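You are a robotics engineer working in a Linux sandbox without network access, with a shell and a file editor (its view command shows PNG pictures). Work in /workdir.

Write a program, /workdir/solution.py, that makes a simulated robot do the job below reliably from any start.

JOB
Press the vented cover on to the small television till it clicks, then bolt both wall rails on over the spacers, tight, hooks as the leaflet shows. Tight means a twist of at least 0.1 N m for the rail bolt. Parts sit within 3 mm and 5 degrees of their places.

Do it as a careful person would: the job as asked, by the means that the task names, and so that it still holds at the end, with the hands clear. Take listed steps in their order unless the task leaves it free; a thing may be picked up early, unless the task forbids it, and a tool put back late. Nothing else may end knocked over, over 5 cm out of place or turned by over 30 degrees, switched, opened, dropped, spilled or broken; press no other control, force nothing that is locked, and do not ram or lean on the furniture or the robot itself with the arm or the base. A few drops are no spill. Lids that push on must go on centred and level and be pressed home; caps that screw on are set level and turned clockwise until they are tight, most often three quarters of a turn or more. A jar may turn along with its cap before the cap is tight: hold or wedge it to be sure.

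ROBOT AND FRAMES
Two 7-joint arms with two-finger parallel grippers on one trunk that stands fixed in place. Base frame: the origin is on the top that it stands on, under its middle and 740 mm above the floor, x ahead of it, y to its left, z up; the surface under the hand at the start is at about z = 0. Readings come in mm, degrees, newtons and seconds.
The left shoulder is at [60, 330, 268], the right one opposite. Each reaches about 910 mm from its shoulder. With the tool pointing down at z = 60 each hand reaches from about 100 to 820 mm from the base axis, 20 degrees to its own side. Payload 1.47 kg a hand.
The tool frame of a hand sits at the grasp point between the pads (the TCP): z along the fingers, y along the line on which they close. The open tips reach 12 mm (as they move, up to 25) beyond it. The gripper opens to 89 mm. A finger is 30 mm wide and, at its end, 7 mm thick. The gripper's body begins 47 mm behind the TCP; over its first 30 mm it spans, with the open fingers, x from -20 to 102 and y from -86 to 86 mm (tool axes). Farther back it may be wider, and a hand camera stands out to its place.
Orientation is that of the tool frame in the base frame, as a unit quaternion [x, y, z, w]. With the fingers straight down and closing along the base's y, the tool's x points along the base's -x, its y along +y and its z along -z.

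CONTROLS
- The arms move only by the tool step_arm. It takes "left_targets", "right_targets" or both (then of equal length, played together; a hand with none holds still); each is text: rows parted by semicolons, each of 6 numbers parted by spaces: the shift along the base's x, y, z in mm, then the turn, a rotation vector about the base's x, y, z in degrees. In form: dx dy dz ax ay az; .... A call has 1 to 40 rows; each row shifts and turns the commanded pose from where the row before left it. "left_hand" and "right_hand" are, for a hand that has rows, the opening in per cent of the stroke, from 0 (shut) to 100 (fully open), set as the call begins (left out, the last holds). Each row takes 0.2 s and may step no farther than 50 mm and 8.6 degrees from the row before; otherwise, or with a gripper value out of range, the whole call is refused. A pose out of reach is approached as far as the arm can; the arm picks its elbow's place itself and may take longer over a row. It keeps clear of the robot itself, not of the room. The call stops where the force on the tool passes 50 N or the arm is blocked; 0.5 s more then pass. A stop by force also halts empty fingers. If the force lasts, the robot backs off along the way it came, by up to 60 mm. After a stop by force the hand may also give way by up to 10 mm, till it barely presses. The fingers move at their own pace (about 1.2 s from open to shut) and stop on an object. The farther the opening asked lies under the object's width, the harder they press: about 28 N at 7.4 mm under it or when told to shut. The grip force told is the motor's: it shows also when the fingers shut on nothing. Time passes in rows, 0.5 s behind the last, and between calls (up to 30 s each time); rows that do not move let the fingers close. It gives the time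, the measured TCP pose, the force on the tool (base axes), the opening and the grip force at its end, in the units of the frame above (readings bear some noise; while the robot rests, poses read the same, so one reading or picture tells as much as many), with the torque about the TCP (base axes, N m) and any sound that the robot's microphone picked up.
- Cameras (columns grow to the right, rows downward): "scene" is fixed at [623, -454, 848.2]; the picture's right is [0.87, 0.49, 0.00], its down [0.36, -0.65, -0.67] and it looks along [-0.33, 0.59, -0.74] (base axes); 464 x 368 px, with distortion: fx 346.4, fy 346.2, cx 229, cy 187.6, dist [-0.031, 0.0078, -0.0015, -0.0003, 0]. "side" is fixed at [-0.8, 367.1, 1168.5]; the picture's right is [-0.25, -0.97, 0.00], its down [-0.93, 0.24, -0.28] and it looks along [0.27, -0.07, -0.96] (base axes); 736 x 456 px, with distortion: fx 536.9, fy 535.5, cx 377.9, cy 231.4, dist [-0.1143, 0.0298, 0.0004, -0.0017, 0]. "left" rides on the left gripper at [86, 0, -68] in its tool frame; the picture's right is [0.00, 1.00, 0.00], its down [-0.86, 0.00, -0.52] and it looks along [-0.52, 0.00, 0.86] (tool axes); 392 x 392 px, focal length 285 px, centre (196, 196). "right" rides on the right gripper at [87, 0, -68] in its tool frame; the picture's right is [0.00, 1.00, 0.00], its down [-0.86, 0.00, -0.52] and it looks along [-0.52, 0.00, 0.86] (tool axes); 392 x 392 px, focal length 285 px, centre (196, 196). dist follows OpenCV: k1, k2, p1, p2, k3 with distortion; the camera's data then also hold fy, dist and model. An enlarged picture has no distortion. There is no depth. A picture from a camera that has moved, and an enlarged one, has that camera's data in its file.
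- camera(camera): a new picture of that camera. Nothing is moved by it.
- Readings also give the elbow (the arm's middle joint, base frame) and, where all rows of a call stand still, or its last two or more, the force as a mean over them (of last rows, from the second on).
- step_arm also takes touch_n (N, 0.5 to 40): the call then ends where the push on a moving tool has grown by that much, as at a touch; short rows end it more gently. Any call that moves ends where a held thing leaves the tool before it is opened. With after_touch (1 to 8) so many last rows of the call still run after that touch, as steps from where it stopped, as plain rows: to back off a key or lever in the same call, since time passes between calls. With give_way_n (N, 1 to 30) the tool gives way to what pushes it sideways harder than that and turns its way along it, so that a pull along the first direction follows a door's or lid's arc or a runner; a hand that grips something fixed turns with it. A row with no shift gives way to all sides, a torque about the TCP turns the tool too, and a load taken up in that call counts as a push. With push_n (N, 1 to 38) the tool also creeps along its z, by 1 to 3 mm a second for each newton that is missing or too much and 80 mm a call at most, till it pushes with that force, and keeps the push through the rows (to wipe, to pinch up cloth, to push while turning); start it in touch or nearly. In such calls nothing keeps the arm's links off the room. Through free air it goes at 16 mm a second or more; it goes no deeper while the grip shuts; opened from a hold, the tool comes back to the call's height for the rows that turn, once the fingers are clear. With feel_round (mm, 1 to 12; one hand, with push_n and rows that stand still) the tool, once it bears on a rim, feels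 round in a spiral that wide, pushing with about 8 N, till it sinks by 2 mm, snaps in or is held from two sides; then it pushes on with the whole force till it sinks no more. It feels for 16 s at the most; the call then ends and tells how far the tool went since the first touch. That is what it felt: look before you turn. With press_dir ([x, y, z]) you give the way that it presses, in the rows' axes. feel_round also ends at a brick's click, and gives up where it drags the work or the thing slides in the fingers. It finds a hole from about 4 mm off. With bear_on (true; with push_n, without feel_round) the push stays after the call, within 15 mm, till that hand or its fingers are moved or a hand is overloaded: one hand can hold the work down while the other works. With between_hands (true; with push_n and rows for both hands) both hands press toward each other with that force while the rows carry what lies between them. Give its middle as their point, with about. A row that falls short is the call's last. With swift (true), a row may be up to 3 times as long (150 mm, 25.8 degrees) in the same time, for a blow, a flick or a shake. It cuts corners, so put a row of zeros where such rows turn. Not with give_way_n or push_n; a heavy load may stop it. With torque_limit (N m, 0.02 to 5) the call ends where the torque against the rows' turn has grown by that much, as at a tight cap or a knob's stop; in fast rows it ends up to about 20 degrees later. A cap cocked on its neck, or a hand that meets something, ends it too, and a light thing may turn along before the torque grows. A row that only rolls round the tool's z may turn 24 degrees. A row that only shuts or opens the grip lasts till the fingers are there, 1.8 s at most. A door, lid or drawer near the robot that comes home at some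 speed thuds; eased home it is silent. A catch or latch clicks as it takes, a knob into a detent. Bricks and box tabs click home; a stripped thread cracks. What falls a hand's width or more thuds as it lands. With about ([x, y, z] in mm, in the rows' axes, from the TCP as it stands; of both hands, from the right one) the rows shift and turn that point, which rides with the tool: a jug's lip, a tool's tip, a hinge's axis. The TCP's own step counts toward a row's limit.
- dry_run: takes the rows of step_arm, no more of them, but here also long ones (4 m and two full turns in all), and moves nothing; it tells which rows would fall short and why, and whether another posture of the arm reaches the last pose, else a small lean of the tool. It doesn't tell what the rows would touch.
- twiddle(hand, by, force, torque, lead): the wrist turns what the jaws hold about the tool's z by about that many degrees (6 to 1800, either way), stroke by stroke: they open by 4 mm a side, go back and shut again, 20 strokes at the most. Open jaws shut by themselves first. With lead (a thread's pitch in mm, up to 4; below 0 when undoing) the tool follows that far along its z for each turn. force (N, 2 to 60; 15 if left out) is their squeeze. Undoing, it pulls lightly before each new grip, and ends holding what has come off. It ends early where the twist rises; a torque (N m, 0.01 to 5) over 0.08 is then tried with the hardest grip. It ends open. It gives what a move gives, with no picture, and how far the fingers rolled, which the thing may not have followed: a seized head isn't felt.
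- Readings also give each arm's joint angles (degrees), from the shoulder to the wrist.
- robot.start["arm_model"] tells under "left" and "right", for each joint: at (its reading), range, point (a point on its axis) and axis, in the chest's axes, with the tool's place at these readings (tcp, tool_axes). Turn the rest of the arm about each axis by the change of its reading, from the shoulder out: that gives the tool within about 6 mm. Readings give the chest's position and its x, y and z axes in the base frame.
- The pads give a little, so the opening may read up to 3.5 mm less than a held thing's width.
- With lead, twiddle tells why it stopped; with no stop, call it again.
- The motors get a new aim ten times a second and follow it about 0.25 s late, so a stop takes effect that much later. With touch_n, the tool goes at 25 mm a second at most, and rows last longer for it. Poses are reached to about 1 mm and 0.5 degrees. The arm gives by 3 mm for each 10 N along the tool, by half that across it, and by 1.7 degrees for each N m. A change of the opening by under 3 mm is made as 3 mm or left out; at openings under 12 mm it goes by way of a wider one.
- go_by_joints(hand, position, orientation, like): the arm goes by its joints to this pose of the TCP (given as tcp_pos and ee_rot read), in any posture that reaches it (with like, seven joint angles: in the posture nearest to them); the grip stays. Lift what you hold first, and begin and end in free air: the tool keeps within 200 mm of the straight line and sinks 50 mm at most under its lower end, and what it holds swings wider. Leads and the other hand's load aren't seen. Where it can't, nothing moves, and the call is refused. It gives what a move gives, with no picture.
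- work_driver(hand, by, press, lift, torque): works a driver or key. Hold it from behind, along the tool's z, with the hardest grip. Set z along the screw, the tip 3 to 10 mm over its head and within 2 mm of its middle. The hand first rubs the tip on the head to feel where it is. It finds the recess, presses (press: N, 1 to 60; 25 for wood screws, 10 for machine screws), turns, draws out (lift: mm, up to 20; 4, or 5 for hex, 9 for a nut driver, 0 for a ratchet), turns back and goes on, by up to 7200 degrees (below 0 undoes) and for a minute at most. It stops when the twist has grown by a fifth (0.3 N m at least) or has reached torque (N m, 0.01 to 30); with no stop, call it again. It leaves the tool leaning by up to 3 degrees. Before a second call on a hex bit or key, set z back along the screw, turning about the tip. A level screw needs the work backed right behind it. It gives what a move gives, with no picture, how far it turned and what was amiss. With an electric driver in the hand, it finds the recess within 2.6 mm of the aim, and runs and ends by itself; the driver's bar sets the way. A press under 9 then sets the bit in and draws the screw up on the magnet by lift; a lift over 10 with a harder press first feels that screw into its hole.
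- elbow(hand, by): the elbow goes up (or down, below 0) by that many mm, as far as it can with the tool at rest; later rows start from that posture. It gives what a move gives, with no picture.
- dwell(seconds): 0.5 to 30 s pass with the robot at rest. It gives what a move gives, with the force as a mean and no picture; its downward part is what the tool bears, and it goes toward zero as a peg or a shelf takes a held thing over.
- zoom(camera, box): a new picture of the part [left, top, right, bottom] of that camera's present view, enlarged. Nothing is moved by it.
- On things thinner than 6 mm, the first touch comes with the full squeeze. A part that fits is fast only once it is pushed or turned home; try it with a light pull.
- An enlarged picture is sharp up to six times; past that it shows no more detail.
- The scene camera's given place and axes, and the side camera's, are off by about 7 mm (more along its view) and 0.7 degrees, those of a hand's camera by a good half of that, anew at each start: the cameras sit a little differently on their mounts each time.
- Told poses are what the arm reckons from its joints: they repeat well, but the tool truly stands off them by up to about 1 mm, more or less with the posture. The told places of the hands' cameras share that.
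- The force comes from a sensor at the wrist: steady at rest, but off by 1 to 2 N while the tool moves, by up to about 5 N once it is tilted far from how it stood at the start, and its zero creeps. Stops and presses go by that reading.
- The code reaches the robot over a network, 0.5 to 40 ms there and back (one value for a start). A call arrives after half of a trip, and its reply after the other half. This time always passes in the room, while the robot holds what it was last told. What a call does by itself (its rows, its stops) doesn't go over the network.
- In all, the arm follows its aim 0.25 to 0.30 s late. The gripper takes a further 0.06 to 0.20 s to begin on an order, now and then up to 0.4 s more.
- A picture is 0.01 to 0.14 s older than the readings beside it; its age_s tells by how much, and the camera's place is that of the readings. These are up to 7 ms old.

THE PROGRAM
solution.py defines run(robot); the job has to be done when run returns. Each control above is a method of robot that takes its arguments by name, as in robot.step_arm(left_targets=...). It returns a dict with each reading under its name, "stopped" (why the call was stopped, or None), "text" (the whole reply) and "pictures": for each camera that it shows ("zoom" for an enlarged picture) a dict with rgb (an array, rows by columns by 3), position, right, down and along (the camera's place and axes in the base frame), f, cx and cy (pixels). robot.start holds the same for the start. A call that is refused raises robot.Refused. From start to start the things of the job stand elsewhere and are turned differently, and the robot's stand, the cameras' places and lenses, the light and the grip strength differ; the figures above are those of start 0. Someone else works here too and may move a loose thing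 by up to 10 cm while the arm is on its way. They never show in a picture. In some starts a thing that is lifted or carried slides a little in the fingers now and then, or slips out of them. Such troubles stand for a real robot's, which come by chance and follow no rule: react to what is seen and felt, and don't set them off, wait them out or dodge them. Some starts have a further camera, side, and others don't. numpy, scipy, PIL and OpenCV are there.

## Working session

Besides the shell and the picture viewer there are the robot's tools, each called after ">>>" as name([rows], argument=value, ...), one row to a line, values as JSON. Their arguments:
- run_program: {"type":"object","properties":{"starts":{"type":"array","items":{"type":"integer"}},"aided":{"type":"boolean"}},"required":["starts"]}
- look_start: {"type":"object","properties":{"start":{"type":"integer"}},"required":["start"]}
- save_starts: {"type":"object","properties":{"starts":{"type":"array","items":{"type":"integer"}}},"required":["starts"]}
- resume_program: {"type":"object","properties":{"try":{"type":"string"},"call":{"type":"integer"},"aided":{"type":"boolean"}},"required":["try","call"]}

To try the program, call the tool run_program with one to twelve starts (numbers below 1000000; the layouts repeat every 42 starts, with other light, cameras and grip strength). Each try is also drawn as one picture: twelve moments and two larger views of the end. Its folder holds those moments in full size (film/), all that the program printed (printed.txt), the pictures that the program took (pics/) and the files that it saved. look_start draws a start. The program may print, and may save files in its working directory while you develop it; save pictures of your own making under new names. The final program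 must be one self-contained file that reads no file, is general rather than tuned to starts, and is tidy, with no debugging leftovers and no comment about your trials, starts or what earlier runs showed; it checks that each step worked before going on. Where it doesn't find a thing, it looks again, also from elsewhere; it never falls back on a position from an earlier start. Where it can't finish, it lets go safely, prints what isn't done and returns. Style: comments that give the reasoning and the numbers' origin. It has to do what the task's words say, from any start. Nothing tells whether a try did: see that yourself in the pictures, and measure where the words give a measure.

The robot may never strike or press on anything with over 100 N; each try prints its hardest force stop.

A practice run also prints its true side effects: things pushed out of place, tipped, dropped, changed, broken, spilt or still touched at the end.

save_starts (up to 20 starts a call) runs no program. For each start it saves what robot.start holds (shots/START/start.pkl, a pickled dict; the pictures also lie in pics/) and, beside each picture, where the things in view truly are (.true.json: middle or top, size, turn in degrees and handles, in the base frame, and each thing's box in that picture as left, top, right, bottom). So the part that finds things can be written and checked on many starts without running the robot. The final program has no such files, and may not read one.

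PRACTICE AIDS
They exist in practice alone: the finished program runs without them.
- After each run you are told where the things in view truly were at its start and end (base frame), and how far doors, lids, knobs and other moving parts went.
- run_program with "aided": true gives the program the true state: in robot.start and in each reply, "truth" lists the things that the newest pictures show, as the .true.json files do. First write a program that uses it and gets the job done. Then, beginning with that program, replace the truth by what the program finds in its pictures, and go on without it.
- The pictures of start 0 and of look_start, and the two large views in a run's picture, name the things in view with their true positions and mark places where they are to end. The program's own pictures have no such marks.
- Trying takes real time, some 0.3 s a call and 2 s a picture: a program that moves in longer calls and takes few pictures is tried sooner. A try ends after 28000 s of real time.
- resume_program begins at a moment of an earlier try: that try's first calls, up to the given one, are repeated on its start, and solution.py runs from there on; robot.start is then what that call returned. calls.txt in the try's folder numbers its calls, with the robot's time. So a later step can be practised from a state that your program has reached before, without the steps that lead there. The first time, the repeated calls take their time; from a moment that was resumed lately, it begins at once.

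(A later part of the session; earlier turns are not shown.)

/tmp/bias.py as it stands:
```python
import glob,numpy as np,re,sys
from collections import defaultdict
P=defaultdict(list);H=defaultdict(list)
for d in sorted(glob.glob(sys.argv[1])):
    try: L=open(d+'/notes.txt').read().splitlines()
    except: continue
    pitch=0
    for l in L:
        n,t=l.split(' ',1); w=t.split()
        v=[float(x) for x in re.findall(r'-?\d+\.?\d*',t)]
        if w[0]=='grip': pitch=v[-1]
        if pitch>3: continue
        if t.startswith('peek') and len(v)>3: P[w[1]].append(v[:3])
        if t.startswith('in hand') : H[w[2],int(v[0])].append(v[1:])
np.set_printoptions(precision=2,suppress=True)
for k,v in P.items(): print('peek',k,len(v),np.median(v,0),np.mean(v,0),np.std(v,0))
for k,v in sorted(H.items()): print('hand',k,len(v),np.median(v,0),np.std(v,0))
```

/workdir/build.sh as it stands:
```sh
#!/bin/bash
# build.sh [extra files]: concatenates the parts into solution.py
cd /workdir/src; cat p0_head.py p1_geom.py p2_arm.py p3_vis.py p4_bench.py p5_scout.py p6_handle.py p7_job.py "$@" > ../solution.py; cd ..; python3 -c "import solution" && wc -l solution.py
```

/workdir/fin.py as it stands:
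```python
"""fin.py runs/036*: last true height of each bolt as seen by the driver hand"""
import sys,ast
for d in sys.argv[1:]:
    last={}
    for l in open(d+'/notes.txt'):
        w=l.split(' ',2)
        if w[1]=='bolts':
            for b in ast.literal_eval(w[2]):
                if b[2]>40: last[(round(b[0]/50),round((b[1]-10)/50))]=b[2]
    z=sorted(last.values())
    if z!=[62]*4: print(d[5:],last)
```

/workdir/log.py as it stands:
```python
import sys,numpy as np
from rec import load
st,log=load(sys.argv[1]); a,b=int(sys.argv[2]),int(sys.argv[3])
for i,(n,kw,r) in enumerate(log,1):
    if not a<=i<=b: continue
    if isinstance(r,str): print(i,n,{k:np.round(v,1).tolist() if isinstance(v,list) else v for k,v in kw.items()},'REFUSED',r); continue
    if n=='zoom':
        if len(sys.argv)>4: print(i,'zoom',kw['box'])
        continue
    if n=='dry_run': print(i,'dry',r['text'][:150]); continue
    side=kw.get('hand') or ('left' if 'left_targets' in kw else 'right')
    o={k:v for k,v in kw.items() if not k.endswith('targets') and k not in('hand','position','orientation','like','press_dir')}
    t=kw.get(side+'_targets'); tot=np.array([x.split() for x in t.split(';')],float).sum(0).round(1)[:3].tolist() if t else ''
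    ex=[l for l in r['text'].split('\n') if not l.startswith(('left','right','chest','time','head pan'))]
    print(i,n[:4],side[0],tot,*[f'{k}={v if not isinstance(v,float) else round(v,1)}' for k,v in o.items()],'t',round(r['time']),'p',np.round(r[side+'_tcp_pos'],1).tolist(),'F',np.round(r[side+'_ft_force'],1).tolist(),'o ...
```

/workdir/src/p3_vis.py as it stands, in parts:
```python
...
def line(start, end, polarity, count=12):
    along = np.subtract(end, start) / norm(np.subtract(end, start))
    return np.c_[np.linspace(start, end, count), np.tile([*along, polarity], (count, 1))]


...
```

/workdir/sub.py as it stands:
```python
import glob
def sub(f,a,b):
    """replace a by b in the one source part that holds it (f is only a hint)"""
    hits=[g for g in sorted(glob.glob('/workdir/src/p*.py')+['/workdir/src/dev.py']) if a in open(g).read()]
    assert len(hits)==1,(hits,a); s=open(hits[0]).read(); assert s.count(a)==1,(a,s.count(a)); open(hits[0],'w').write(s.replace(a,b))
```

```bash
cd /workdir && cat > /tmp/e.py <<'E'
from sub import sub
sub('', "line([21, -13, 114.5], [21, 13, 114.5], 1, 16)", "line([21, -13, 112.3], [21, 13, 112.3], 1, 16)")
E
PYTHONPATH=/workdir python3 /tmp/e.py; awk '$1>=222 && $1<=285' runs/036_start268/notes.txt | cut -c1-520; python3 log.py runs/036_start268 226 250 | cut -c1-200;  python3 rec.py runs/036_start268 5 0.6 "range(222,282)"
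```

```text
223 bore 0.0 0.7
223 measure rail 0.7 [ 0.2 -0.3  0. ]
229 grip rail left 1.9 [-0.1 -0.1  0.5] 0
231 in hand rail 1 [-0.   0.3 -0.5] -0.6 0.75
231 peek rail off(tool) [-0.3 -1.1  0.7] tilt 0 0.1 yaw 0
233 in hand rail 1 [-0.   0.3 -0.3] -1.1 0.71
233 peek rail off(tool) [0.3 0.6 0.6] tilt 0 0.0 yaw 0
235   ring 1.0 1.3
235 mark 0 spacer [0.9 0.4]
239 rail touch 0.1
242   slot 1.0 0.14 [0.  0.4]
242 rail error None
245 TROUBLE fit_rail (0, 1) the rail's slots are not over the spacers
245 truth [('l spacer', [301.0, 160.0, 62.0], -69.0, 0), ('l spacer', [401.0, 160.0, 62.0], -120.0, 0), ('l spacer', [400.0, 61.0, 62.0], -120.0, 0), ('l spacer', [301.0, 61.0, 62.0], -19.0, 0), ('all rail', [352.0, 61.0, 82.0], -90.0, 0), ('all rail', [351.0, 159.0, 82.0], -90.0, 0), ('ed cover', [350.0, 110.0, 56.0], -90.0, 0), ('ail bolt', [421.0, -197.0, 13.0], 47.0, 0), ('levision', [357.0, 110.0, 33.0], -90.0, 0), ('leaflet', [631.0, 110.0, 133.0], -90.0, 0), ('; red: o', [489.0, -211.0, 108.0], None, None), 
257   ring 1.0 1.29
257 mark 0 spacer [-0.  -0.2]
258   ring 1.0 1.29
258 mark 1 spacer [-0.7  0.2]
259   slot 0.93 1.0 [-0.1 -0. ]
259 mark 2 rail [-0.7 -1. ]
260   slot 1.0 0.96 [-0.1 -0.8]
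260 mark 3 rail [-0.5 -0.4]
260 again 0.66 4 [-0.4  1.7  0. ] -0.0
266 in hand rail 1 [ 0.   0.7 -1.2] -2.1 0.7
266 peek rail off(tool) [-0.1  1.   2.6] tilt 1 0.3 yaw 0
268   ring 1.0 1.28
268 mark 0 spacer [ 1.3 -0.1]
275 rail touch 2.8
278   slot 1.0 1.0 [0.3 0.3]
279   slot 1.0 1.0 [0.8 0.1]
279 rail error (array([0.5, 0.2]), -0.09)
284 bore 0.0 0.69
284 measure bolt 0.69 [-1.2  0.6  0. ]
226 step l [0.2, 0.3, -0.1] t 276 p [292.7, -174.7, 68.1] F [-0.1, -0.4, 0.0] o 16.5
227 step l [-0.3, 0.2, -0.1] t 277 p [292.0, -174.3, 67.9] F [0.2, -0.6, -0.1] o 16.5
228 step l [0.0, 0.0, -40.0] touch_n=7 t 279 p [292.3, -174.2, 27.4] F [0.1, -0.8, 0.6] o 16.5
229 step l [0.0, 0.0, 0.0] left_hand=0.0 t 281 p [292.2, -174.1, 27.4] F [0.2, -0.3, 0.0] o 1.9
230 step l [0.0, 0.0, 140.0] t 282 p [292.1, -174.1, 168.1] F [0.0, -0.6, -1.5] o 1.9
232 go_b l  t 287 p [350.2, 75.4, 156.0] F [-0.1, -0.6, -1.6] o 1.9
234 step l [0.2, 61.0, 0.0] t 288 p [350.5, 136.0, 156.3] F [-0.1, -0.6, -1.7] o 1.9
236 step l [0.6, -60.6, 0.0] t 290 p [351.4, 75.6, 156.4] F [0.1, -0.5, -1.5] o 1.9
237 step l [0.0, 0.0, -46.0] t 291 p [351.1, 75.0, 110.7] F [0.0, -0.2, -1.4] o 1.9
238 step l [0.2, 0.3, -0.2] t 292 p [351.3, 75.3, 110.0] F [0.1, -0.3, -1.3] o 1.9
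239 step l [0.0, 0.0, -15.1] touch_n=3 t 296 p [351.4, 75.9, 96.5] F [-0.2, -0.4, -0.2] o 1.9
240 step l [0.0, 0.0, 0.0] left_hand=18.0 t 297 p [351.8, 75.9, 96.4] F [0.7, 0.1, 2.3] o 15.7
241 step l [0.0, 0.0, 90.0] t 299 p [351.3, 75.8, 185.6] F [0.2, -0.1, -0.1] o 15.9
243 step l [0.1, 0.1, -69.1] t 300 p [352.0, 76.3, 117.4] F [0.2, -0.5, 0.2] o 15.9
244 step l [0.0, 0.0, -20.0] touch_n=7 t 302 p [351.5, 76.0, 99.1] F [0.0, -0.5, 0.1] o 15.9 stopped in row 2 (left hand): the force on the tool changed by as much as was asked; the commanded pose now
245 step l [0.0, 0.0, 0.0] left_hand=0.0 t 303 p [351.4, 76.0, 99.0] F [-0.1, -0.5, -0.1] o 1.9
246 step l [0.0, 0.0, 8.0] t 305 p [351.4, 76.4, 107.3] F [0.1, -0.4, -1.7] o 1.9
247 step l [0.0, 0.0, 38.4] t 306 p [351.3, 76.2, 145.7] F [0.1, -0.6, -1.6] o 1.9
248 go_b l  t 308 p [403.0, 434.3, 306.5] F [0.2, -0.4, -1.3] o 1.9
249 go_b l  t 310 p [124.3, 571.5, 449.9] F [0.1, -0.4, -1.6] o 1.9
250 go_b r  t 312 p [368.7, -515.3, 389.7] F [0.1, -0.6, -0.1] o 88.8
17
```

View /workdir/v/a.png

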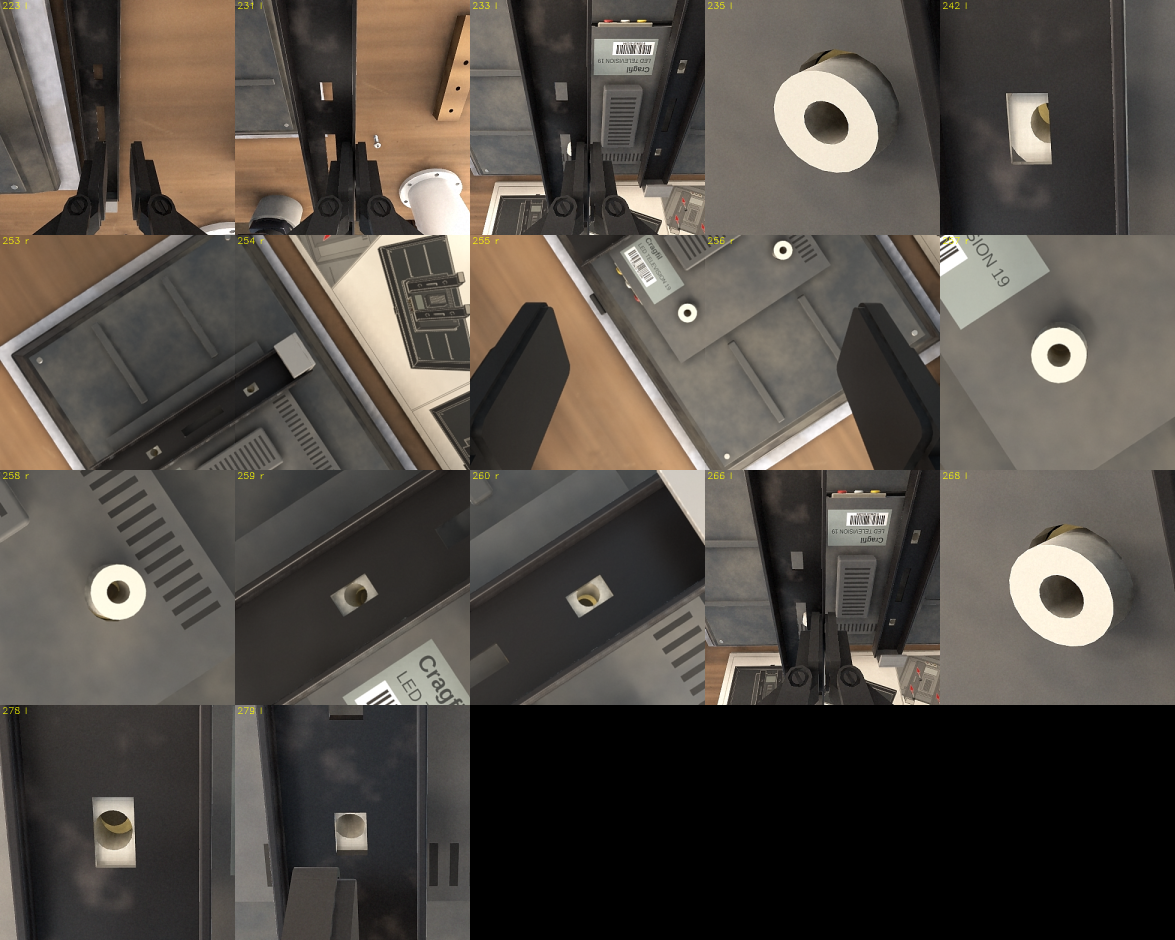

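```bash
cd /workdir && cat > /tmp/e.py <<'E'
from sub import sub
sub('', "[-16, 16], 2, 16, 3.5, 5)", "[-16, 16], 2, 16, 5.0, 5)")
E
PYTHONPATH=/workdir python3 /tmp/e.py; ./build.sh dev.py
```

```text
2157 solution.py
```

>>> run_program(starts=[276,277,278,279,280,281,282,283,284,285,286,287], aided=true)

```text
start 276: the program ran to its end; ended at 594 s after 444 calls; force stops 0; side effects: none; picture: runs/037_start276/film.png
truly, at the start (base frame, mm): rail spacer middle [388.0, 563.0, 7.0], turned 20.0 degrees; rail spacer middle [289.0, 717.0, 7.0], turned 137.0 degrees; rail spacer middle [383.0, 485.0, 7.0], turned -127.0 degrees; rail spacer middle [385.0, 432.0, 7.0], turned 9.0 degrees; short wall rail middle [285.0, -134.0, 13.0], turned -88.0 degrees; short wall rail middle [270.0, -205.0, 13.0], turned 87.0 degrees; vented cover middle [143.0, 500.0, 19.0], turned 93.0 degrees; rail bolt middle [101.0, -122.0, 13.0], turned -171.0 degrees; rail bolt middle [97.0, -188.0, 13.0], turned 120.0 degrees; rail bolt middle [272.0, -352.0, 13.0], turned -30.0 degrees; rail bolt middle [197.0, -323.0, 13.0], turned -50.0 degrees; electric cross screwdriver middle [506.0, -166.0, 159.0], turned -112.0 degrees; way bar (green end pushed in: it drives in; red: o middle [502.0, -165.0, 108.0], slid to 5.0 (shut -5.0, open 5.0); leaflet middle [581.0, 160.0, 133.0], turned -90.0 degrees; electric cross screwdriver shaft middle [507.0, -167.0, 55.0], turned to 0.0 degrees (shut 0.0, open 360.0); tool block middle [507.0, -167.0, 35.0], turned -112.0 degrees
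truly, at the end (base frame, mm): rail spacer middle [350.0, 110.0, 62.0], turned -10.0 degrees; rail spacer middle [250.0, 110.0, 62.0], turned 16.0 degrees; rail spacer middle [250.0, 210.0, 62.0], turned -38.0 degrees; rail spacer middle [351.0, 210.0, 62.0], turned -36.0 degrees; short wall rail middle [300.0, 210.0, 82.0], turned -90.0 degrees; short wall rail middle [300.0, 110.0, 82.0], turned -90.0 degrees; vented cover middle [300.0, 160.0, 56.0], turned -90.0 degrees; rail bolt middle [350.0, 210.0, 62.0], turned 22.0 degrees; rail bolt middle [250.0, 210.0, 62.0], turned -30.0 degrees; rail bolt middle [250.0, 110.0, 62.0], turned -103.0 degrees; rail bolt middle [350.0, 110.0, 62.0], turned -127.0 degrees
truly, parts that move: way bar (green end pushed in: it drives in; red: o slides from -5 (shut) to 5 (open) mm: 5 at the start, 5 to 5 on the way, 5 at the end; electric cross screwdriver shaft turns from 0 (shut) to 360 (open) degrees: 0 at the start, -8746.4 to 0 on the way, -8746.4 at the end
Done: the cover is on and both rails are bolted tight.
calls 403 cpu 35

start 277: the program ran to its end; ended at 147 s after 127 calls; force stops 0; side effects: none; picture: runs/037_start277/film.png
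truly, at the start (base frame, mm): rail spacer middle [404.0, 398.0, 7.0], turned 7.0 degrees; rail spacer middle [362.0, 335.0, 7.0], turned -15.0 degrees; rail spacer middle [424.0, 220.0, 7.0], turned -119.0 degrees; rail spacer middle [397.0, 142.0, 7.0], turned 156.0 degrees; short wall rail middle [69.0, -595.0, 13.0], turned -72.0 degrees; short wall rail middle [285.0, -473.0, 13.0], turned -91.0 degrees; vented cover middle [241.0, 215.0, 19.0], turned -79.0 degrees; rail bolt middle [97.0, -425.0, 13.0], turned 175.0 degrees; rail bolt middle [275.0, -411.0, 13.0], turned 20.0 degrees; rail bolt middle [462.0, -571.0, 13.0], turned 44.0 degrees; rail bolt middle [210.0, -645.0, 13.0], turned 97.0 degrees; leaflet middle [581.0, -140.0, 133.0], turned -90.0 degrees; small television middle [307.0, -140.0, 33.0], turned -90.0 degrees; cross screwdriver middle [502.0, 224.0, 15.0], turned -88.0 degrees
truly, at the end (base frame, mm): rail spacer middle [404.0, 398.0, 7.0], turned 7.0 degrees; rail spacer middle [362.0, 335.0, 7.0], turned -15.0 degrees; rail spacer middle [424.0, 220.0, 7.0], turned -119.0 degrees; rail spacer middle [397.0, 142.0, 7.0], turned 156.0 degrees; short wall rail middle [69.0, -595.0, 13.0], turned -72.0 degrees; short wall rail middle [285.0, -473.0, 13.0], turned -91.0 degrees; vented cover middle [242.0, 215.0, 19.0], turned -79.0 degrees; rail bolt middle [97.0, -425.0, 13.0], turned 175.0 degrees; rail bolt middle [275.0, -411.0, 13.0], turned 20.0 degrees; rail bolt middle [462.0, -571.0, 13.0], turned 44.0 degrees; rail bolt middle [210.0, -645.0, 13.0], turned 97.0 degrees
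truly, parts that move: way bar (green end pushed in: it drives in; red: o slides from -5 (shut) to 5 (open) mm: 5 at the start, 5 to 5 on the way, 5 at the end; electric cross screwdriver shaft turns from 0 (shut) to 360 (open) degrees: 0 at the start, 0 to 0 on the way, 0 at the end
67 TROUBLE fit_cover () the left arm has no free way
67 TROUBLE fit_cover () the left arm has no free way
67 TROUBLE fit_cover () the left arm has no free way
88 TROUBLE fit_cover () the left arm has no free way
88 TROUBLE fit_cover () the left arm has no free way
88 TROUBLE fit_cover () the left arm has no free way
105 TROUBLE fit_cover () the left arm has no free way
105 TROUBLE fit_cover () the left arm has no free way
Stopped, as the left arm has no free way. Not done: press the cover on, set spacer 1, set spacer 2, set spacer 3, set spacer 4, lay the left rail, lay the right rail, put in bolt 1, put in bolt 2, put in bolt 3, put in bolt 4, tighten bolt 1, tighten bolt 2, tighten bolt 3, tighten bolt 4, put the driver back
calls 113 cpu 18

start 278: the program ran to its end; ended at 557 s after 429 calls; force stops 0; side effects: none; picture: runs/037_start278/film.png
truly, at the start (base frame, mm): rail spacer middle [433.0, 377.0, 7.0], turned -143.0 degrees; rail spacer middle [448.0, 279.0, 7.0], turned 154.0 degrees; rail spacer middle [474.0, 483.0, 7.0], turned 35.0 degrees; rail spacer middle [93.0, 121.0, 7.0], turned 95.0 degrees; short wall rail middle [295.0, -286.0, 13.0], turned -84.0 degrees; short wall rail middle [451.0, -467.0, 13.0], turned 28.0 degrees; vented cover middle [294.0, 391.0, 19.0], turned -93.0 degrees; rail bolt middle [228.0, -454.0, 13.0], turned -39.0 degrees; rail bolt middle [319.0, -508.0, 13.0], turned -76.0 degrees; rail bolt middle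 [181.0, -409.0, 13.0], turned -167.0 degrees; rail bolt middle [287.0, -370.0, 13.0], turned -131.0 degrees; electric cross screwdriver middle [604.0, -311.0, 159.0], turned -67.0 degrees; way bar (green end pushed in: it drives in; red: o middle [600.0, -313.0, 108.0], slid to 5.0 (shut -5.0, open 5.0); electric cross screwdriver shaft middle [605.0, -311.0, 55.0], turned to 0.0 degrees (shut 0.0, open 360.0); small television middle [357.0, 10.0, 33.0], turned -90.0 degrees; tool block middle [605.0, -311.0, 35.0], turned -67.0 degrees
truly, at the end (base frame, mm): rail spacer middle [400.0, -41.0, 62.0], turned 145.0 degrees; rail spacer middle [301.0, 60.0, 62.0], turned 123.0 degrees; rail spacer middle [300.0, -41.0, 62.0], turned -10.0 degrees; rail spacer middle [401.0, 59.0, 62.0], turned 108.0 degrees; short wall rail middle [350.0, -41.0, 82.0], turned -90.0 degrees; short wall rail middle [350.0, 59.0, 82.0], turned -91.0 degrees; vented cover middle [350.0, 10.0, 56.0], turned -90.0 degrees; rail bolt middle [400.0, -40.0, 62.0], turned -102.0 degrees; rail bolt middle [300.0, -40.0, 62.0], turned -2.0 degrees; rail bolt middle [400.0, 60.0, 62.0], turned 132.0 degrees; rail bolt middle [300.0, 60.0, 62.0], turned 155.0 degrees
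truly, parts that move: way bar (green end pushed in: it drives in; red: o slides from -5 (shut) to 5 (open) mm: 5 at the start, 5 to 5 on the way, 5 at the end; electric cross screwdriver shaft turns from 0 (shut) to 360 (open) degrees: 0 at the start, -8491.2 to 0 on the way, -8491.2 at the end
Done: the cover is on and both rails are bolted tight.
calls 388 cpu 32

start 279: the program ran to its end; ended at 735 s after 565 calls; force stops 0; side effects: none; picture: runs/037_start279/film.png
truly, at the start (base frame, mm): rail spacer middle [364.0, 415.0, 7.0], turned 23.0 degrees; rail spacer middle [312.0, 419.0, 7.0], turned 47.0 degrees; rail spacer middle [176.0, 304.0, 7.0], turned 9.0 degrees; rail spacer middle [465.0, 462.0, 7.0], turned -85.0 degrees; short wall rail middle [151.0, -209.0, 13.0], turned -103.0 degrees; short wall rail middle [296.0, -405.0, 13.0], turned 118.0 degrees; vented cover middle [239.0, 542.0, 19.0], turned -175.0 degrees; rail bolt middle [313.0, -244.0, 13.0], turned -108.0 degrees; rail bolt middle [484.0, -232.0, 13.0], turned -104.0 degrees; rail bolt middle [281.0, -183.0, 13.0], turned 127.0 degrees; rail bolt middle [520.0, -160.0, 13.0], turned 46.0 degrees; leaflet middle [631.0, 110.0, 133.0], turned -90.0 degrees; electric cross screwdriver middle [549.0, -249.0, 159.0], turned -92.0 degrees; way bar (green end pushed in: it drives in; red: o middle [545.0, -249.0, 108.0], slid to 5.0 (shut -5.0, open 5.0); small television middle [357.0, 110.0, 33.0], turned -90.0 degrees; electric cross screwdriver shaft middle [550.0, -249.0, 55.0], turned to 0.0 degrees (shut 0.0, open 360.0)
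truly, at the end (base frame, mm): rail spacer middle [400.0, 61.0, 62.0], turned -36.0 degrees; rail spacer middle [300.0, 161.0, 62.0], turned 6.0 degrees; rail spacer middle [401.0, 160.0, 62.0], turned 8.0 degrees; rail spacer middle [301.0, 60.0, 62.0], turned 155.0 degrees; short wall rail middle [350.0, 160.0, 82.0], turned -90.0 degrees; short wall rail middle [350.0, 60.0, 82.0], turned -90.0 degrees; vented cover middle [350.0, 110.0, 56.0], turned -90.0 degrees; rail bolt middle [400.0, 60.0, 62.0], turned -80.0 degrees; rail bolt middle [400.0, 160.0, 62.0], turned -118.0 degrees; rail bolt middle [300.0, 160.0, 62.0], turned 142.0 degrees; rail bolt middle [300.0, 60.0, 62.0], turned 60.0 degrees
truly, parts that move: way bar (green end pushed in: it drives in; red: o slides from -5 (shut) to 5 (open) mm: 5 at the start, 5 to 5 on the way, 5 at the end; electric cross screwdriver shaft turns from 0 (shut) to 360 (open) degrees: 0 at the start, -8337.4 to 0 on the way, -8337.4 at the end
204 TROUBLE fit_rail (2, 3) the rail has been moved
243 TROUBLE fit_rail (0, 1) the rail slipped out of the fingers
291 TROUBLE fit_bolt (0,) the right arm was stopped: stopped (right hand): the held thing left the tool; the commanded pose is now the measured one
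391 TROUBLE fit_bolt (3,) a bolt had first to be moved to a free spot
424 TROUBLE fit_bolt (3,) a bolt had first to be moved to a free spot
Done: the cover is on and both rails are bolted tight.
calls 513 cpu 61

start 280: the program ran to its end; ended at 565 s after 448 calls; force stops 0; side effects: none; picture: runs/037_start280/film.png
truly, at the start (base frame, mm): rail spacer middle [607.0, 555.0, 7.0], turned -40.0 degrees; rail spacer middle [490.0, 463.0, 7.0], turned 10.0 degrees; rail spacer middle [97.0, 205.0, 7.0], turned 134.0 degrees; rail spacer middle [402.0, 378.0, 7.0], turned 74.0 degrees; short wall rail middle [96.0, -19.0, 13.0], turned -178.0 degrees; short wall rail middle [255.0, -260.0, 13.0], turned 92.0 degrees; vented cover middle [207.0, 498.0, 19.0], turned 37.0 degrees; rail bolt middle [445.0, -206.0, 13.0], turned 99.0 degrees; rail bolt middle [361.0, -216.0, 13.0], turned -62.0 degrees; rail bolt middle [410.0, -198.0, 13.0], turned -97.0 degrees; cross screwdriver middle [559.0, 489.0, 15.0], turned -91.0 degrees; electric cross screwdriver middle [556.0, -246.0, 159.0], turned -89.0 degrees; leaflet middle [631.0, 110.0, 133.0], turned -90.0 degrees; way bar (green end pushed in: it drives in; red: o middle [551.0, -246.0, 108.0], slid to 5.0 (shut -5.0, open 5.0); small television middle [357.0, 110.0, 33.0], turned -90.0 degrees; tool block middle [557.0, -246.0, 35.0], turned -89.0 degrees
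truly, at the end (base frame, mm): rail spacer middle [399.0, 59.0, 62.0], turned -66.0 degrees; rail spacer middle [299.0, 160.0, 62.0], turned -131.0 degrees; rail spacer middle [400.0, 160.0, 62.0], turned -8.0 degrees; short wall rail middle [350.0, 60.0, 82.0], turned -91.0 degrees; short wall rail middle [350.0, 159.0, 82.0], turned -90.0 degrees; vented cover middle [350.0, 110.0, 56.0], turned -90.0 degrees; rail bolt middle [300.0, 160.0, 62.0], turned 163.0 degrees; rail bolt middle [400.0, 160.0, 62.0], turned 0.0 degrees; rail bolt middle [400.0, 60.0, 62.0], turned 128.0 degrees; coin middle [170.0, 892.0, 209.0], turned -90.0 degrees; coin middle [120.0, 902.0, 209.0], turned -90.0 degrees
truly, parts that move: way bar (green end pushed in: it drives in; red: o slides from -5 (shut) to 5 (open) mm: 5 at the start, 5 to 5 on the way, 5 at the end; electric cross screwdriver shaft turns from 0 (shut) to 360 (open) degrees: 0 at the start, -7657.2 to 0 on the way, -7657.2 at the end
151 TROUBLE fit_spacer (2,) the spacer has been moved
Done: the cover is on and both rails are bolted tight.
calls 406 cpu 41

start 281: the program ran to its end; ended at 591 s after 479 calls; force stops 0; side effects: none; picture: runs/037_start281/film.png
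truly, at the start (base frame, mm): rail spacer middle [295.0, 497.0, 7.0], turned 128.0 degrees; rail spacer middle [479.0, 673.0, 7.0], turned 31.0 degrees; rail spacer middle [249.0, 439.0, 7.0], turned -10.0 degrees; rail spacer middle [265.0, 543.0, 7.0], turned -80.0 degrees; short wall rail middle [180.0, -118.0, 13.0], turned -99.0 degrees; short wall rail middle [262.0, -192.0, 13.0], turned 91.0 degrees; vented cover middle [106.0, 528.0, 19.0], turned -175.0 degrees; rail bolt middle [401.0, -204.0, 13.0], turned -26.0 degrees; rail bolt middle [100.0, 57.0, 13.0], turned -102.0 degrees; rail bolt middle [75.0, -227.0, 13.0], turned 44.0 degrees; rail bolt middle [402.0, -261.0, 13.0], turned 49.0 degrees; electric cross screwdriver middle [494.0, -151.0, 159.0], turned -91.0 degrees; way bar (green end pushed in: it drives in; red: o middle [489.0, -151.0, 108.0], slid to 5.0 (shut -5.0, open 5.0); leaflet middle [581.0, 160.0, 133.0], turned -90.0 degrees; small television middle [307.0, 160.0, 33.0], turned -90.0 degrees; electric cross screwdriver shaft middle [495.0, -151.0, 55.0], turned to 0.0 degrees (shut 0.0, open 360.0)
truly, at the end (base frame, mm): rail spacer middle [249.0, 210.0, 62.0], turned 68.0 degrees; rail spacer middle [250.0, 110.0, 62.0], turned -89.0 degrees; rail spacer middle [351.0, 209.0, 62.0], turned -10.0 degrees; rail spacer middle [350.0, 110.0, 62.0], turned -66.0 degrees; short wall rail middle [299.0, 109.0, 82.0], turned -90.0 degrees; short wall rail middle [300.0, 209.0, 82.0], turned -90.0 degrees; vented cover middle [300.0, 160.0, 56.0], turned -90.0 degrees; rail bolt middle [350.0, 110.0, 62.0], turned -149.0 degrees; rail bolt middle [250.0, 210.0, 62.0], turned -161.0 degrees; rail bolt middle [350.0, 210.0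, 62.0], turned -106.0 degrees; rail bolt middle [250.0, 110.0, 62.0], turned 29.0 degrees
truly, parts that move: way bar (green end pushed in: it drives in; red: o slides from -5 (shut) to 5 (open) mm: 5 at the start, 5 to 5 on the way, 5 at the end; electric cross screwdriver shaft turns from 0 (shut) to 360 (open) degrees: 0 at the start, -7673.9 to 0 on the way, -7673.9 at the end
313 TROUBLE fit_bolt (2,) the hand has no room at the bolt
Done: the cover is on and both rails are bolted tight.
calls 437 cpu 34

start 282: the program ran to its end; ended at 619 s after 458 calls; force stops 0; side effects: none; picture: runs/037_start282/film.png
truly, at the start (base frame, mm): rail spacer middle [419.0, 634.0, 7.0], turned 128.0 degrees; rail spacer middle [406.0, 731.0, 7.0], turned -121.0 degrees; rail spacer middle [415.0, 488.0, 7.0], turned 27.0 degrees; rail spacer middle [435.0, 541.0, 7.0], turned -87.0 degrees; short wall rail middle [296.0, -86.0, 13.0], turned -89.0 degrees; short wall rail middle [126.0, -153.0, 13.0], turned -160.0 degrees; vented cover middle [216.0, 637.0, 19.0], turned 99.0 degrees; rail bolt middle [268.0, -299.0, 13.0], turned 116.0 degrees; rail bolt middle [422.0, -67.0, 13.0], turned -10.0 degrees; rail bolt middle [342.0, -150.0, 13.0], turned -11.0 degrees; electric cross screwdriver middle [477.0, -190.0, 159.0], turned -57.0 degrees; way bar (green end pushed in: it drives in; red: o middle [473.0, -192.0, 108.0], slid to 5.0 (shut -5.0, open 5.0); small television middle [357.0, 210.0, 33.0], turned -90.0 degrees; tool block middle [478.0, -189.0, 35.0], turned -57.0 degrees; leaflet middle [631.0, 210.0, 133.0], turned -90.0 degrees; cross screwdriver middle [552.0, 576.0, 15.0], turned -60.0 degrees
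truly, at the end (base frame, mm): rail spacer middle [401.0, 159.0, 62.0], turned 22.0 degrees; rail spacer middle [301.0, 160.0, 62.0], turned 104.0 degrees; rail spacer middle [401.0, 260.0, 62.0], turned 26.0 degrees; rail spacer middle [301.0, 260.0, 62.0], turned -147.0 degrees; short wall rail middle [351.0, 260.0, 82.0], turned -90.0 degrees; short wall rail middle [351.0, 160.0, 82.0], turned -90.0 degrees; vented cover middle [351.0, 210.0, 56.0], turned -90.0 degrees; rail bolt middle [301.0, 160.0, 62.0], turned 26.0 degrees; rail bolt middle [300.0, 260.0, 62.0], turned -70.0 degrees; rail bolt middle [401.0, 160.0, 62.0], turned 31.0 degrees; rail bolt middle [400.0, 260.0, 62.0], turned -70.0 degrees
truly, parts that move: way bar (green end pushed in: it drives in; red: o slides from -5 (shut) to 5 (open) mm: 5 at the start, 5 to 5 on the way, 5 at the end; electric cross screwdriver shaft turns from 0 (shut) to 360 (open) degrees: -0 at the start, -7937.6 to -0 on the way, -7937.6 at the end
Done: the cover is on and both rails are bolted tight.
calls 417 cpu 38

start 283: the program ran to its end; ended at 644 s after 509 calls; force stops 0; side effects: none; picture: runs/037_start283/film.png
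truly, at the start (base frame, mm): rail spacer middle [419.0, 725.0, 7.0], turned -71.0 degrees; rail spacer middle [350.0, 602.0, 7.0], turned 47.0 degrees; rail spacer middle [360.0, 562.0, 7.0], turned 38.0 degrees; rail spacer middle [371.0, 518.0, 7.0], turned -63.0 degrees; short wall rail middle [364.0, -92.0, 13.0], turned -88.0 degrees; short wall rail middle [429.0, -309.0, 13.0], turned 65.0 degrees; vented cover middle [175.0, 580.0, 19.0], turned -4.0 degrees; rail bolt middle [394.0, -143.0, 13.0], turned -116.0 degrees; electric cross screwdriver middle [606.0, -121.0, 159.0], turned -102.0 degrees; way bar (green end pushed in: it drives in; red: o middle [602.0, -120.0, 108.0], slid to 5.0 (shut -5.0, open 5.0); leaflet middle [631.0, 210.0, 133.0], turned -90.0 degrees; small television middle [357.0, 210.0, 33.0], turned -90.0 degrees; tool block middle [607.0, -121.0, 35.0], turned -102.0 degrees; cross screwdriver middle [538.0, 562.0, 15.0], turned -77.0 degrees
truly, at the end (base frame, mm): rail spacer middle [301.0, 159.0, 62.0], turned 169.0 degrees; rail spacer middle [400.0, 160.0, 62.0], turned -86.0 degrees; rail spacer middle [400.0, 260.0, 62.0], turned -53.0 degrees; short wall rail middle [350.0, 260.0, 82.0], turned -90.0 degrees; short wall rail middle [349.0, 160.0, 82.0], turned -89.0 degrees; vented cover middle [350.0, 210.0, 56.0], turned -90.0 degrees; rail bolt middle [400.0, 260.0, 62.0], turned -92.0 degrees; rail bolt middle [400.0, 160.0, 62.0], turned -52.0 degrees; rail bolt middle [300.0, 260.0, 62.0], turned -1.0 degrees; rail bolt middle [300.0, 160.0, 62.0], turned 154.0 degrees
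truly, parts that move: way bar (green end pushed in: it drives in; red: o slides from -5 (shut) to 5 (open) mm: 5 at the start, 5 to 5 on the way, 5 at the end; electric cross screwdriver shaft turns from 0 (shut) to 360 (open) degrees: 0 at the start, -7749.8 to 0 on the way, -7749.8 at the end
198 TROUBLE fit_spacer (2,) the spacer has been moved
Done: the cover is on and both rails are bolted tight.
calls 467 cpu 59

start 284: the program ran to its end; ended at 542 s after 417 calls; force stops 0; side effects: none; picture: runs/037_start284/film.png
truly, at the start (base frame, mm): rail spacer middle [367.0, 527.0, 7.0], turned -120.0 degrees; rail spacer middle [284.0, 522.0, 7.0], turned -53.0 degrees; rail spacer middle [139.0, 236.0, 7.0], turned 13.0 degrees; rail spacer middle [418.0, 346.0, 7.0], turned -170.0 degrees; short wall rail middle [333.0, -267.0, 13.0], turned -89.0 degrees; short wall rail middle [299.0, -352.0, 13.0], turned 89.0 degrees; vented cover middle [300.0, 361.0, 19.0], turned -87.0 degrees; rail bolt middle [295.0, -476.0, 13.0], turned -111.0 degrees; rail bolt middle [325.0, -471.0, 13.0], turned 167.0 degrees; rail bolt middle [171.0, -474.0, 13.0], turned -152.0 degrees; electric cross screwdriver middle [508.0, -355.0, 159.0], turned -73.0 degrees; way bar (green end pushed in: it drives in; red: o middle [503.0, -357.0, 108.0], slid to 5.0 (shut -5.0, open 5.0); electric cross screwdriver shaft middle [508.0, -355.0, 55.0], turned to 0.0 degrees (shut 0.0, open 360.0); small television middle [357.0, 10.0, 33.0], turned -90.0 degrees; tool block middle [509.0, -355.0, 35.0], turned -73.0 degrees; leaflet middle [625.0, 22.0, 133.0], turned -90.0 degrees
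truly, at the end (base frame, mm): rail spacer middle [300.0, 59.0, 62.0], turned 136.0 degrees; rail spacer middle [400.0, 59.0, 62.0], turned -68.0 degrees; rail spacer middle [399.0, -41.0, 62.0], turned 28.0 degrees; rail spacer middle [300.0, -40.0, 62.0], turned 144.0 degrees; short wall rail middle [349.0, -41.0, 82.0], turned -90.0 degrees; short wall rail middle [350.0, 59.0, 82.0], turned -90.0 degrees; vented cover middle [350.0, 10.0, 56.0], turned -90.0 degrees; rail bolt middle [400.0, -40.0, 62.0], turned -54.0 degrees; rail bolt middle [300.0, -40.0, 62.0], turned -89.0 degrees; rail bolt middle [300.0, 60.0, 62.0], turned 178.0 degrees; coin middle [170.0, 792.0, 209.0], turned -90.0 degrees; coin middle [120.0, 802.0, 209.0], turned -90.0 degrees
truly, parts that move: way bar (green end pushed in: it drives in; red: o slides from -5 (shut) to 5 (open) mm: 5 at the start, 5 to 5 on the way, 5 at the end; electric cross screwdriver shaft turns from 0 (shut) to 360 (open) degrees: 0 at the start, -7846.9 to 0 on the way, -7846.8 at the end
Done: the cover is on and both rails are bolted tight.
calls 376 cpu 34

start 285: the program ran to its end; ended at 575 s after 444 calls; force stops 0; side effects: none; picture: runs/037_start285/film.png
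truly, at the start (base frame, mm): rail spacer middle [447.0, 201.0, 7.0], turned -123.0 degrees; rail spacer middle [415.0, 109.0, 7.0], turned -19.0 degrees; rail spacer middle [401.0, 267.0, 7.0], turned 109.0 degrees; rail spacer middle [173.0, -30.0, 7.0], turned -81.0 degrees; short wall rail middle [311.0, -480.0, 13.0], turned 101.0 degrees; short wall rail middle [336.0, -562.0, 13.0], turned 89.0 degrees; vented cover middle [225.0, 164.0, 19.0], turned 31.0 degrees; rail bolt middle [518.0, -659.0, 13.0], turned -32.0 degrees; rail bolt middle [394.0, -671.0, 13.0], turned -57.0 degrees; rail bolt middle [179.0, -445.0, 13.0], turned -21.0 degrees; rail bolt middle [161.0, -611.0, 13.0], turned -76.0 degrees; leaflet middle [628.0, -218.0, 133.0], turned -91.0 degrees; small television middle [357.0, -190.0, 33.0], turned -90.0 degrees; cross screwdriver middle [525.0, 206.0, 15.0], turned -83.0 degrees
truly, at the end (base frame, mm): rail spacer middle [300.0, -240.0, 62.0], turned -167.0 degrees; rail spacer middle [400.0, -241.0, 62.0], turned -49.0 degrees; rail spacer middle [301.0, -140.0, 62.0], turned 48.0 degrees; rail spacer middle [401.0, -140.0, 62.0], turned 159.0 degrees; short wall rail middle [350.0, -140.0, 82.0], turned -90.0 degrees; short wall rail middle [350.0, -241.0, 82.0], turned -90.0 degrees; vented cover middle [350.0, -190.0, 56.0], turned -90.0 degrees; coin middle [170.0, 592.0, 209.0], turned -90.0 degrees; coin middle [120.0, 602.0, 209.0], turned -90.0 degrees
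truly, parts that move: way bar (green end pushed in: it drives in; red: o slides from -5 (shut) to 5 (open) mm: 5 at the start, 5 to 5 on the way, 5 at the end; electric cross screwdriver shaft turns from 0 (shut) to 360 (open) degrees: 0 at the start, -7754.4 to 0 on the way, -7754.4 at the end
195 TROUBLE fit_rail (2, 3) the hand has no room at the rail
Done: the cover is on and both rails are bolted tight.
calls 402 cpu 39

start 286: the program ran to its end; ended at 619 s after 483 calls; force stops 0; side effects: none; picture: runs/037_start286/film.png
truly, at the start (base frame, mm): rail spacer middle [391.0, 642.0, 7.0], turned 163.0 degrees; rail spacer middle [560.0, 369.0, 7.0], turned -94.0 degrees; rail spacer middle [443.0, 478.0, 7.0], turned 47.0 degrees; rail spacer middle [165.0, 240.0, 7.0], turned -138.0 degrees; short wall rail middle [296.0, -180.0, 13.0], turned -91.0 degrees; short wall rail middle [396.0, -417.0, 13.0], turned 89.0 degrees; vented cover middle [213.0, 469.0, 19.0], turned -163.0 degrees; rail bolt middle [115.0, -233.0, 13.0], turned -72.0 degrees; rail bolt middle [228.0, -359.0, 13.0], turned -162.0 degrees; rail bolt middle [152.0, -200.0, 13.0], turned 11.0 degrees; rail bolt middle [163.0, -239.0, 13.0], turned -54.0 degrees; electric cross screwdriver middle [549.0, -208.0, 159.0], turned -101.0 degrees; leaflet middle [631.0, 110.0, 133.0], turned -90.0 degrees; way bar (green end pushed in: it drives in; red: o middle [544.0, -207.0, 108.0], slid to 5.0 (shut -5.0, open 5.0); cross screwdriver middle [499.0, 491.0, 15.0], turned -84.0 degrees; small television middle [357.0, 110.0, 33.0], turned -90.0 degrees
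truly, at the end (base frame, mm): rail spacer middle [400.0, 59.0, 62.0], turned 45.0 degrees; rail spacer middle [300.0, 60.0, 62.0], turned -169.0 degrees; rail spacer middle [300.0, 159.0, 62.0], turned -13.0 degrees; rail spacer middle [400.0, 159.0, 62.0], turned -124.0 degrees; short wall rail middle [350.0, 159.0, 82.0], turned -90.0 degrees; short wall rail middle [350.0, 60.0, 82.0], turned -90.0 degrees; vented cover middle [349.0, 110.0, 56.0], turned -90.0 degrees; rail bolt middle [300.0, 160.0, 62.0], turned 107.0 degrees; rail bolt middle [299.0, 60.0, 62.0], turned -87.0 degrees; rail bolt middle [400.0, 159.0, 62.0], turned -80.0 degrees; rail bolt middle [399.0, 59.0, 62.0], turned -174.0 degrees
truly, parts that move: way bar (green end pushed in: it drives in; red: o slides from -5 (shut) to 5 (open) mm: 5 at the start, 5 to 5 on the way, 5 at the end; electric cross screwdriver shaft turns from 0 (shut) to 360 (open) degrees: 0 at the start, -10557.7 to 0 on the way, -10557.7 at the end
225 TROUBLE fit_rail (0, 1) go_by_joints was refused: it found no way there; nothing moved
235 TROUBLE fit_rail (0, 1) the rail has been moved
237 TROUBLE fit_rail (0, 1) the rail is not where it was
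Done: the cover is on and both rails are bolted tight.
calls 439 cpu 45

start 287: the program ran to its end; ended at 686 s after 490 calls; force stops 0; side effects: none; picture: runs/037_start287/film.png
truly, at the start (base frame, mm): rail spacer middle [456.0, 676.0, 7.0], turned 13.0 degrees; rail spacer middle [475.0, 765.0, 7.0], turned 67.0 degrees; rail spacer middle [420.0, 488.0, 7.0], turned -97.0 degrees; rail spacer middle [465.0, 499.0, 7.0], turned -7.0 degrees; short wall rail middle [184.0, -167.0, 13.0], turned -69.0 degrees; short wall rail middle [140.0, 110.0, 13.0], turned -168.0 degrees; vented cover middle [286.0, 599.0, 19.0], turned -156.0 degrees; rail bolt middle [327.0, -279.0, 13.0], turned -69.0 degrees; rail bolt middle [372.0, -132.0, 13.0], turned 43.0 degrees; rail bolt middle [455.0, -213.0, 13.0], turned -58.0 degrees; rail bolt middle [374.0, -289.0, 13.0], turned -36.0 degrees; electric cross screwdriver middle [463.0, -132.0, 159.0], turned -99.0 degrees; way bar (green end pushed in: it drives in; red: o middle [459.0, -131.0, 108.0], slid to 5.0 (shut -5.0, open 5.0); small television middle [357.0, 210.0, 33.0], turned -90.0 degrees; electric cross screwdriver shaft middle [464.0, -132.0, 55.0], turned to 0.0 degrees (shut 0.0, open 360.0); cross screwdriver middle [533.0, 587.0, 15.0], turned -105.0 degrees
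truly, at the end (base frame, mm): rail spacer middle [301.0, 260.0, 62.0], turned -37.0 degrees; short wall rail middle [351.0, 160.0, 82.0], turned -90.0 degrees; short wall rail middle [351.0, 260.0, 82.0], turned -90.0 degrees; vented cover middle [350.0, 210.0, 56.0], turned -90.0 degrees; rail bolt middle [300.0, 260.0, 62.0], turned -159.0 degrees; rail bolt middle [400.0, 260.0, 62.0], turned -31.0 degrees; rail bolt middle [400.0, 160.0, 62.0], turned -46.0 degrees; rail bolt middle [300.0, 160.0, 62.0], turned -90.0 degrees
truly, parts that move: way bar (green end pushed in: it drives in; red: o slides from -5 (shut) to 5 (open) mm: 5 at the start, 5 to 5 on the way, 5 at the end; electric cross screwdriver shaft turns from 0 (shut) to 360 (open) degrees: 0 at the start, -8948.9 to 0 on the way, -8948.9 at the end
363 TROUBLE tighten (1,) the bolt was not driven home
371 TROUBLE tighten (1,) the bolt was not driven home
379 TROUBLE tighten (1,) the bolt was not driven home
Done: the cover is on and both rails are bolted tight.
calls 437 cpu 36
```

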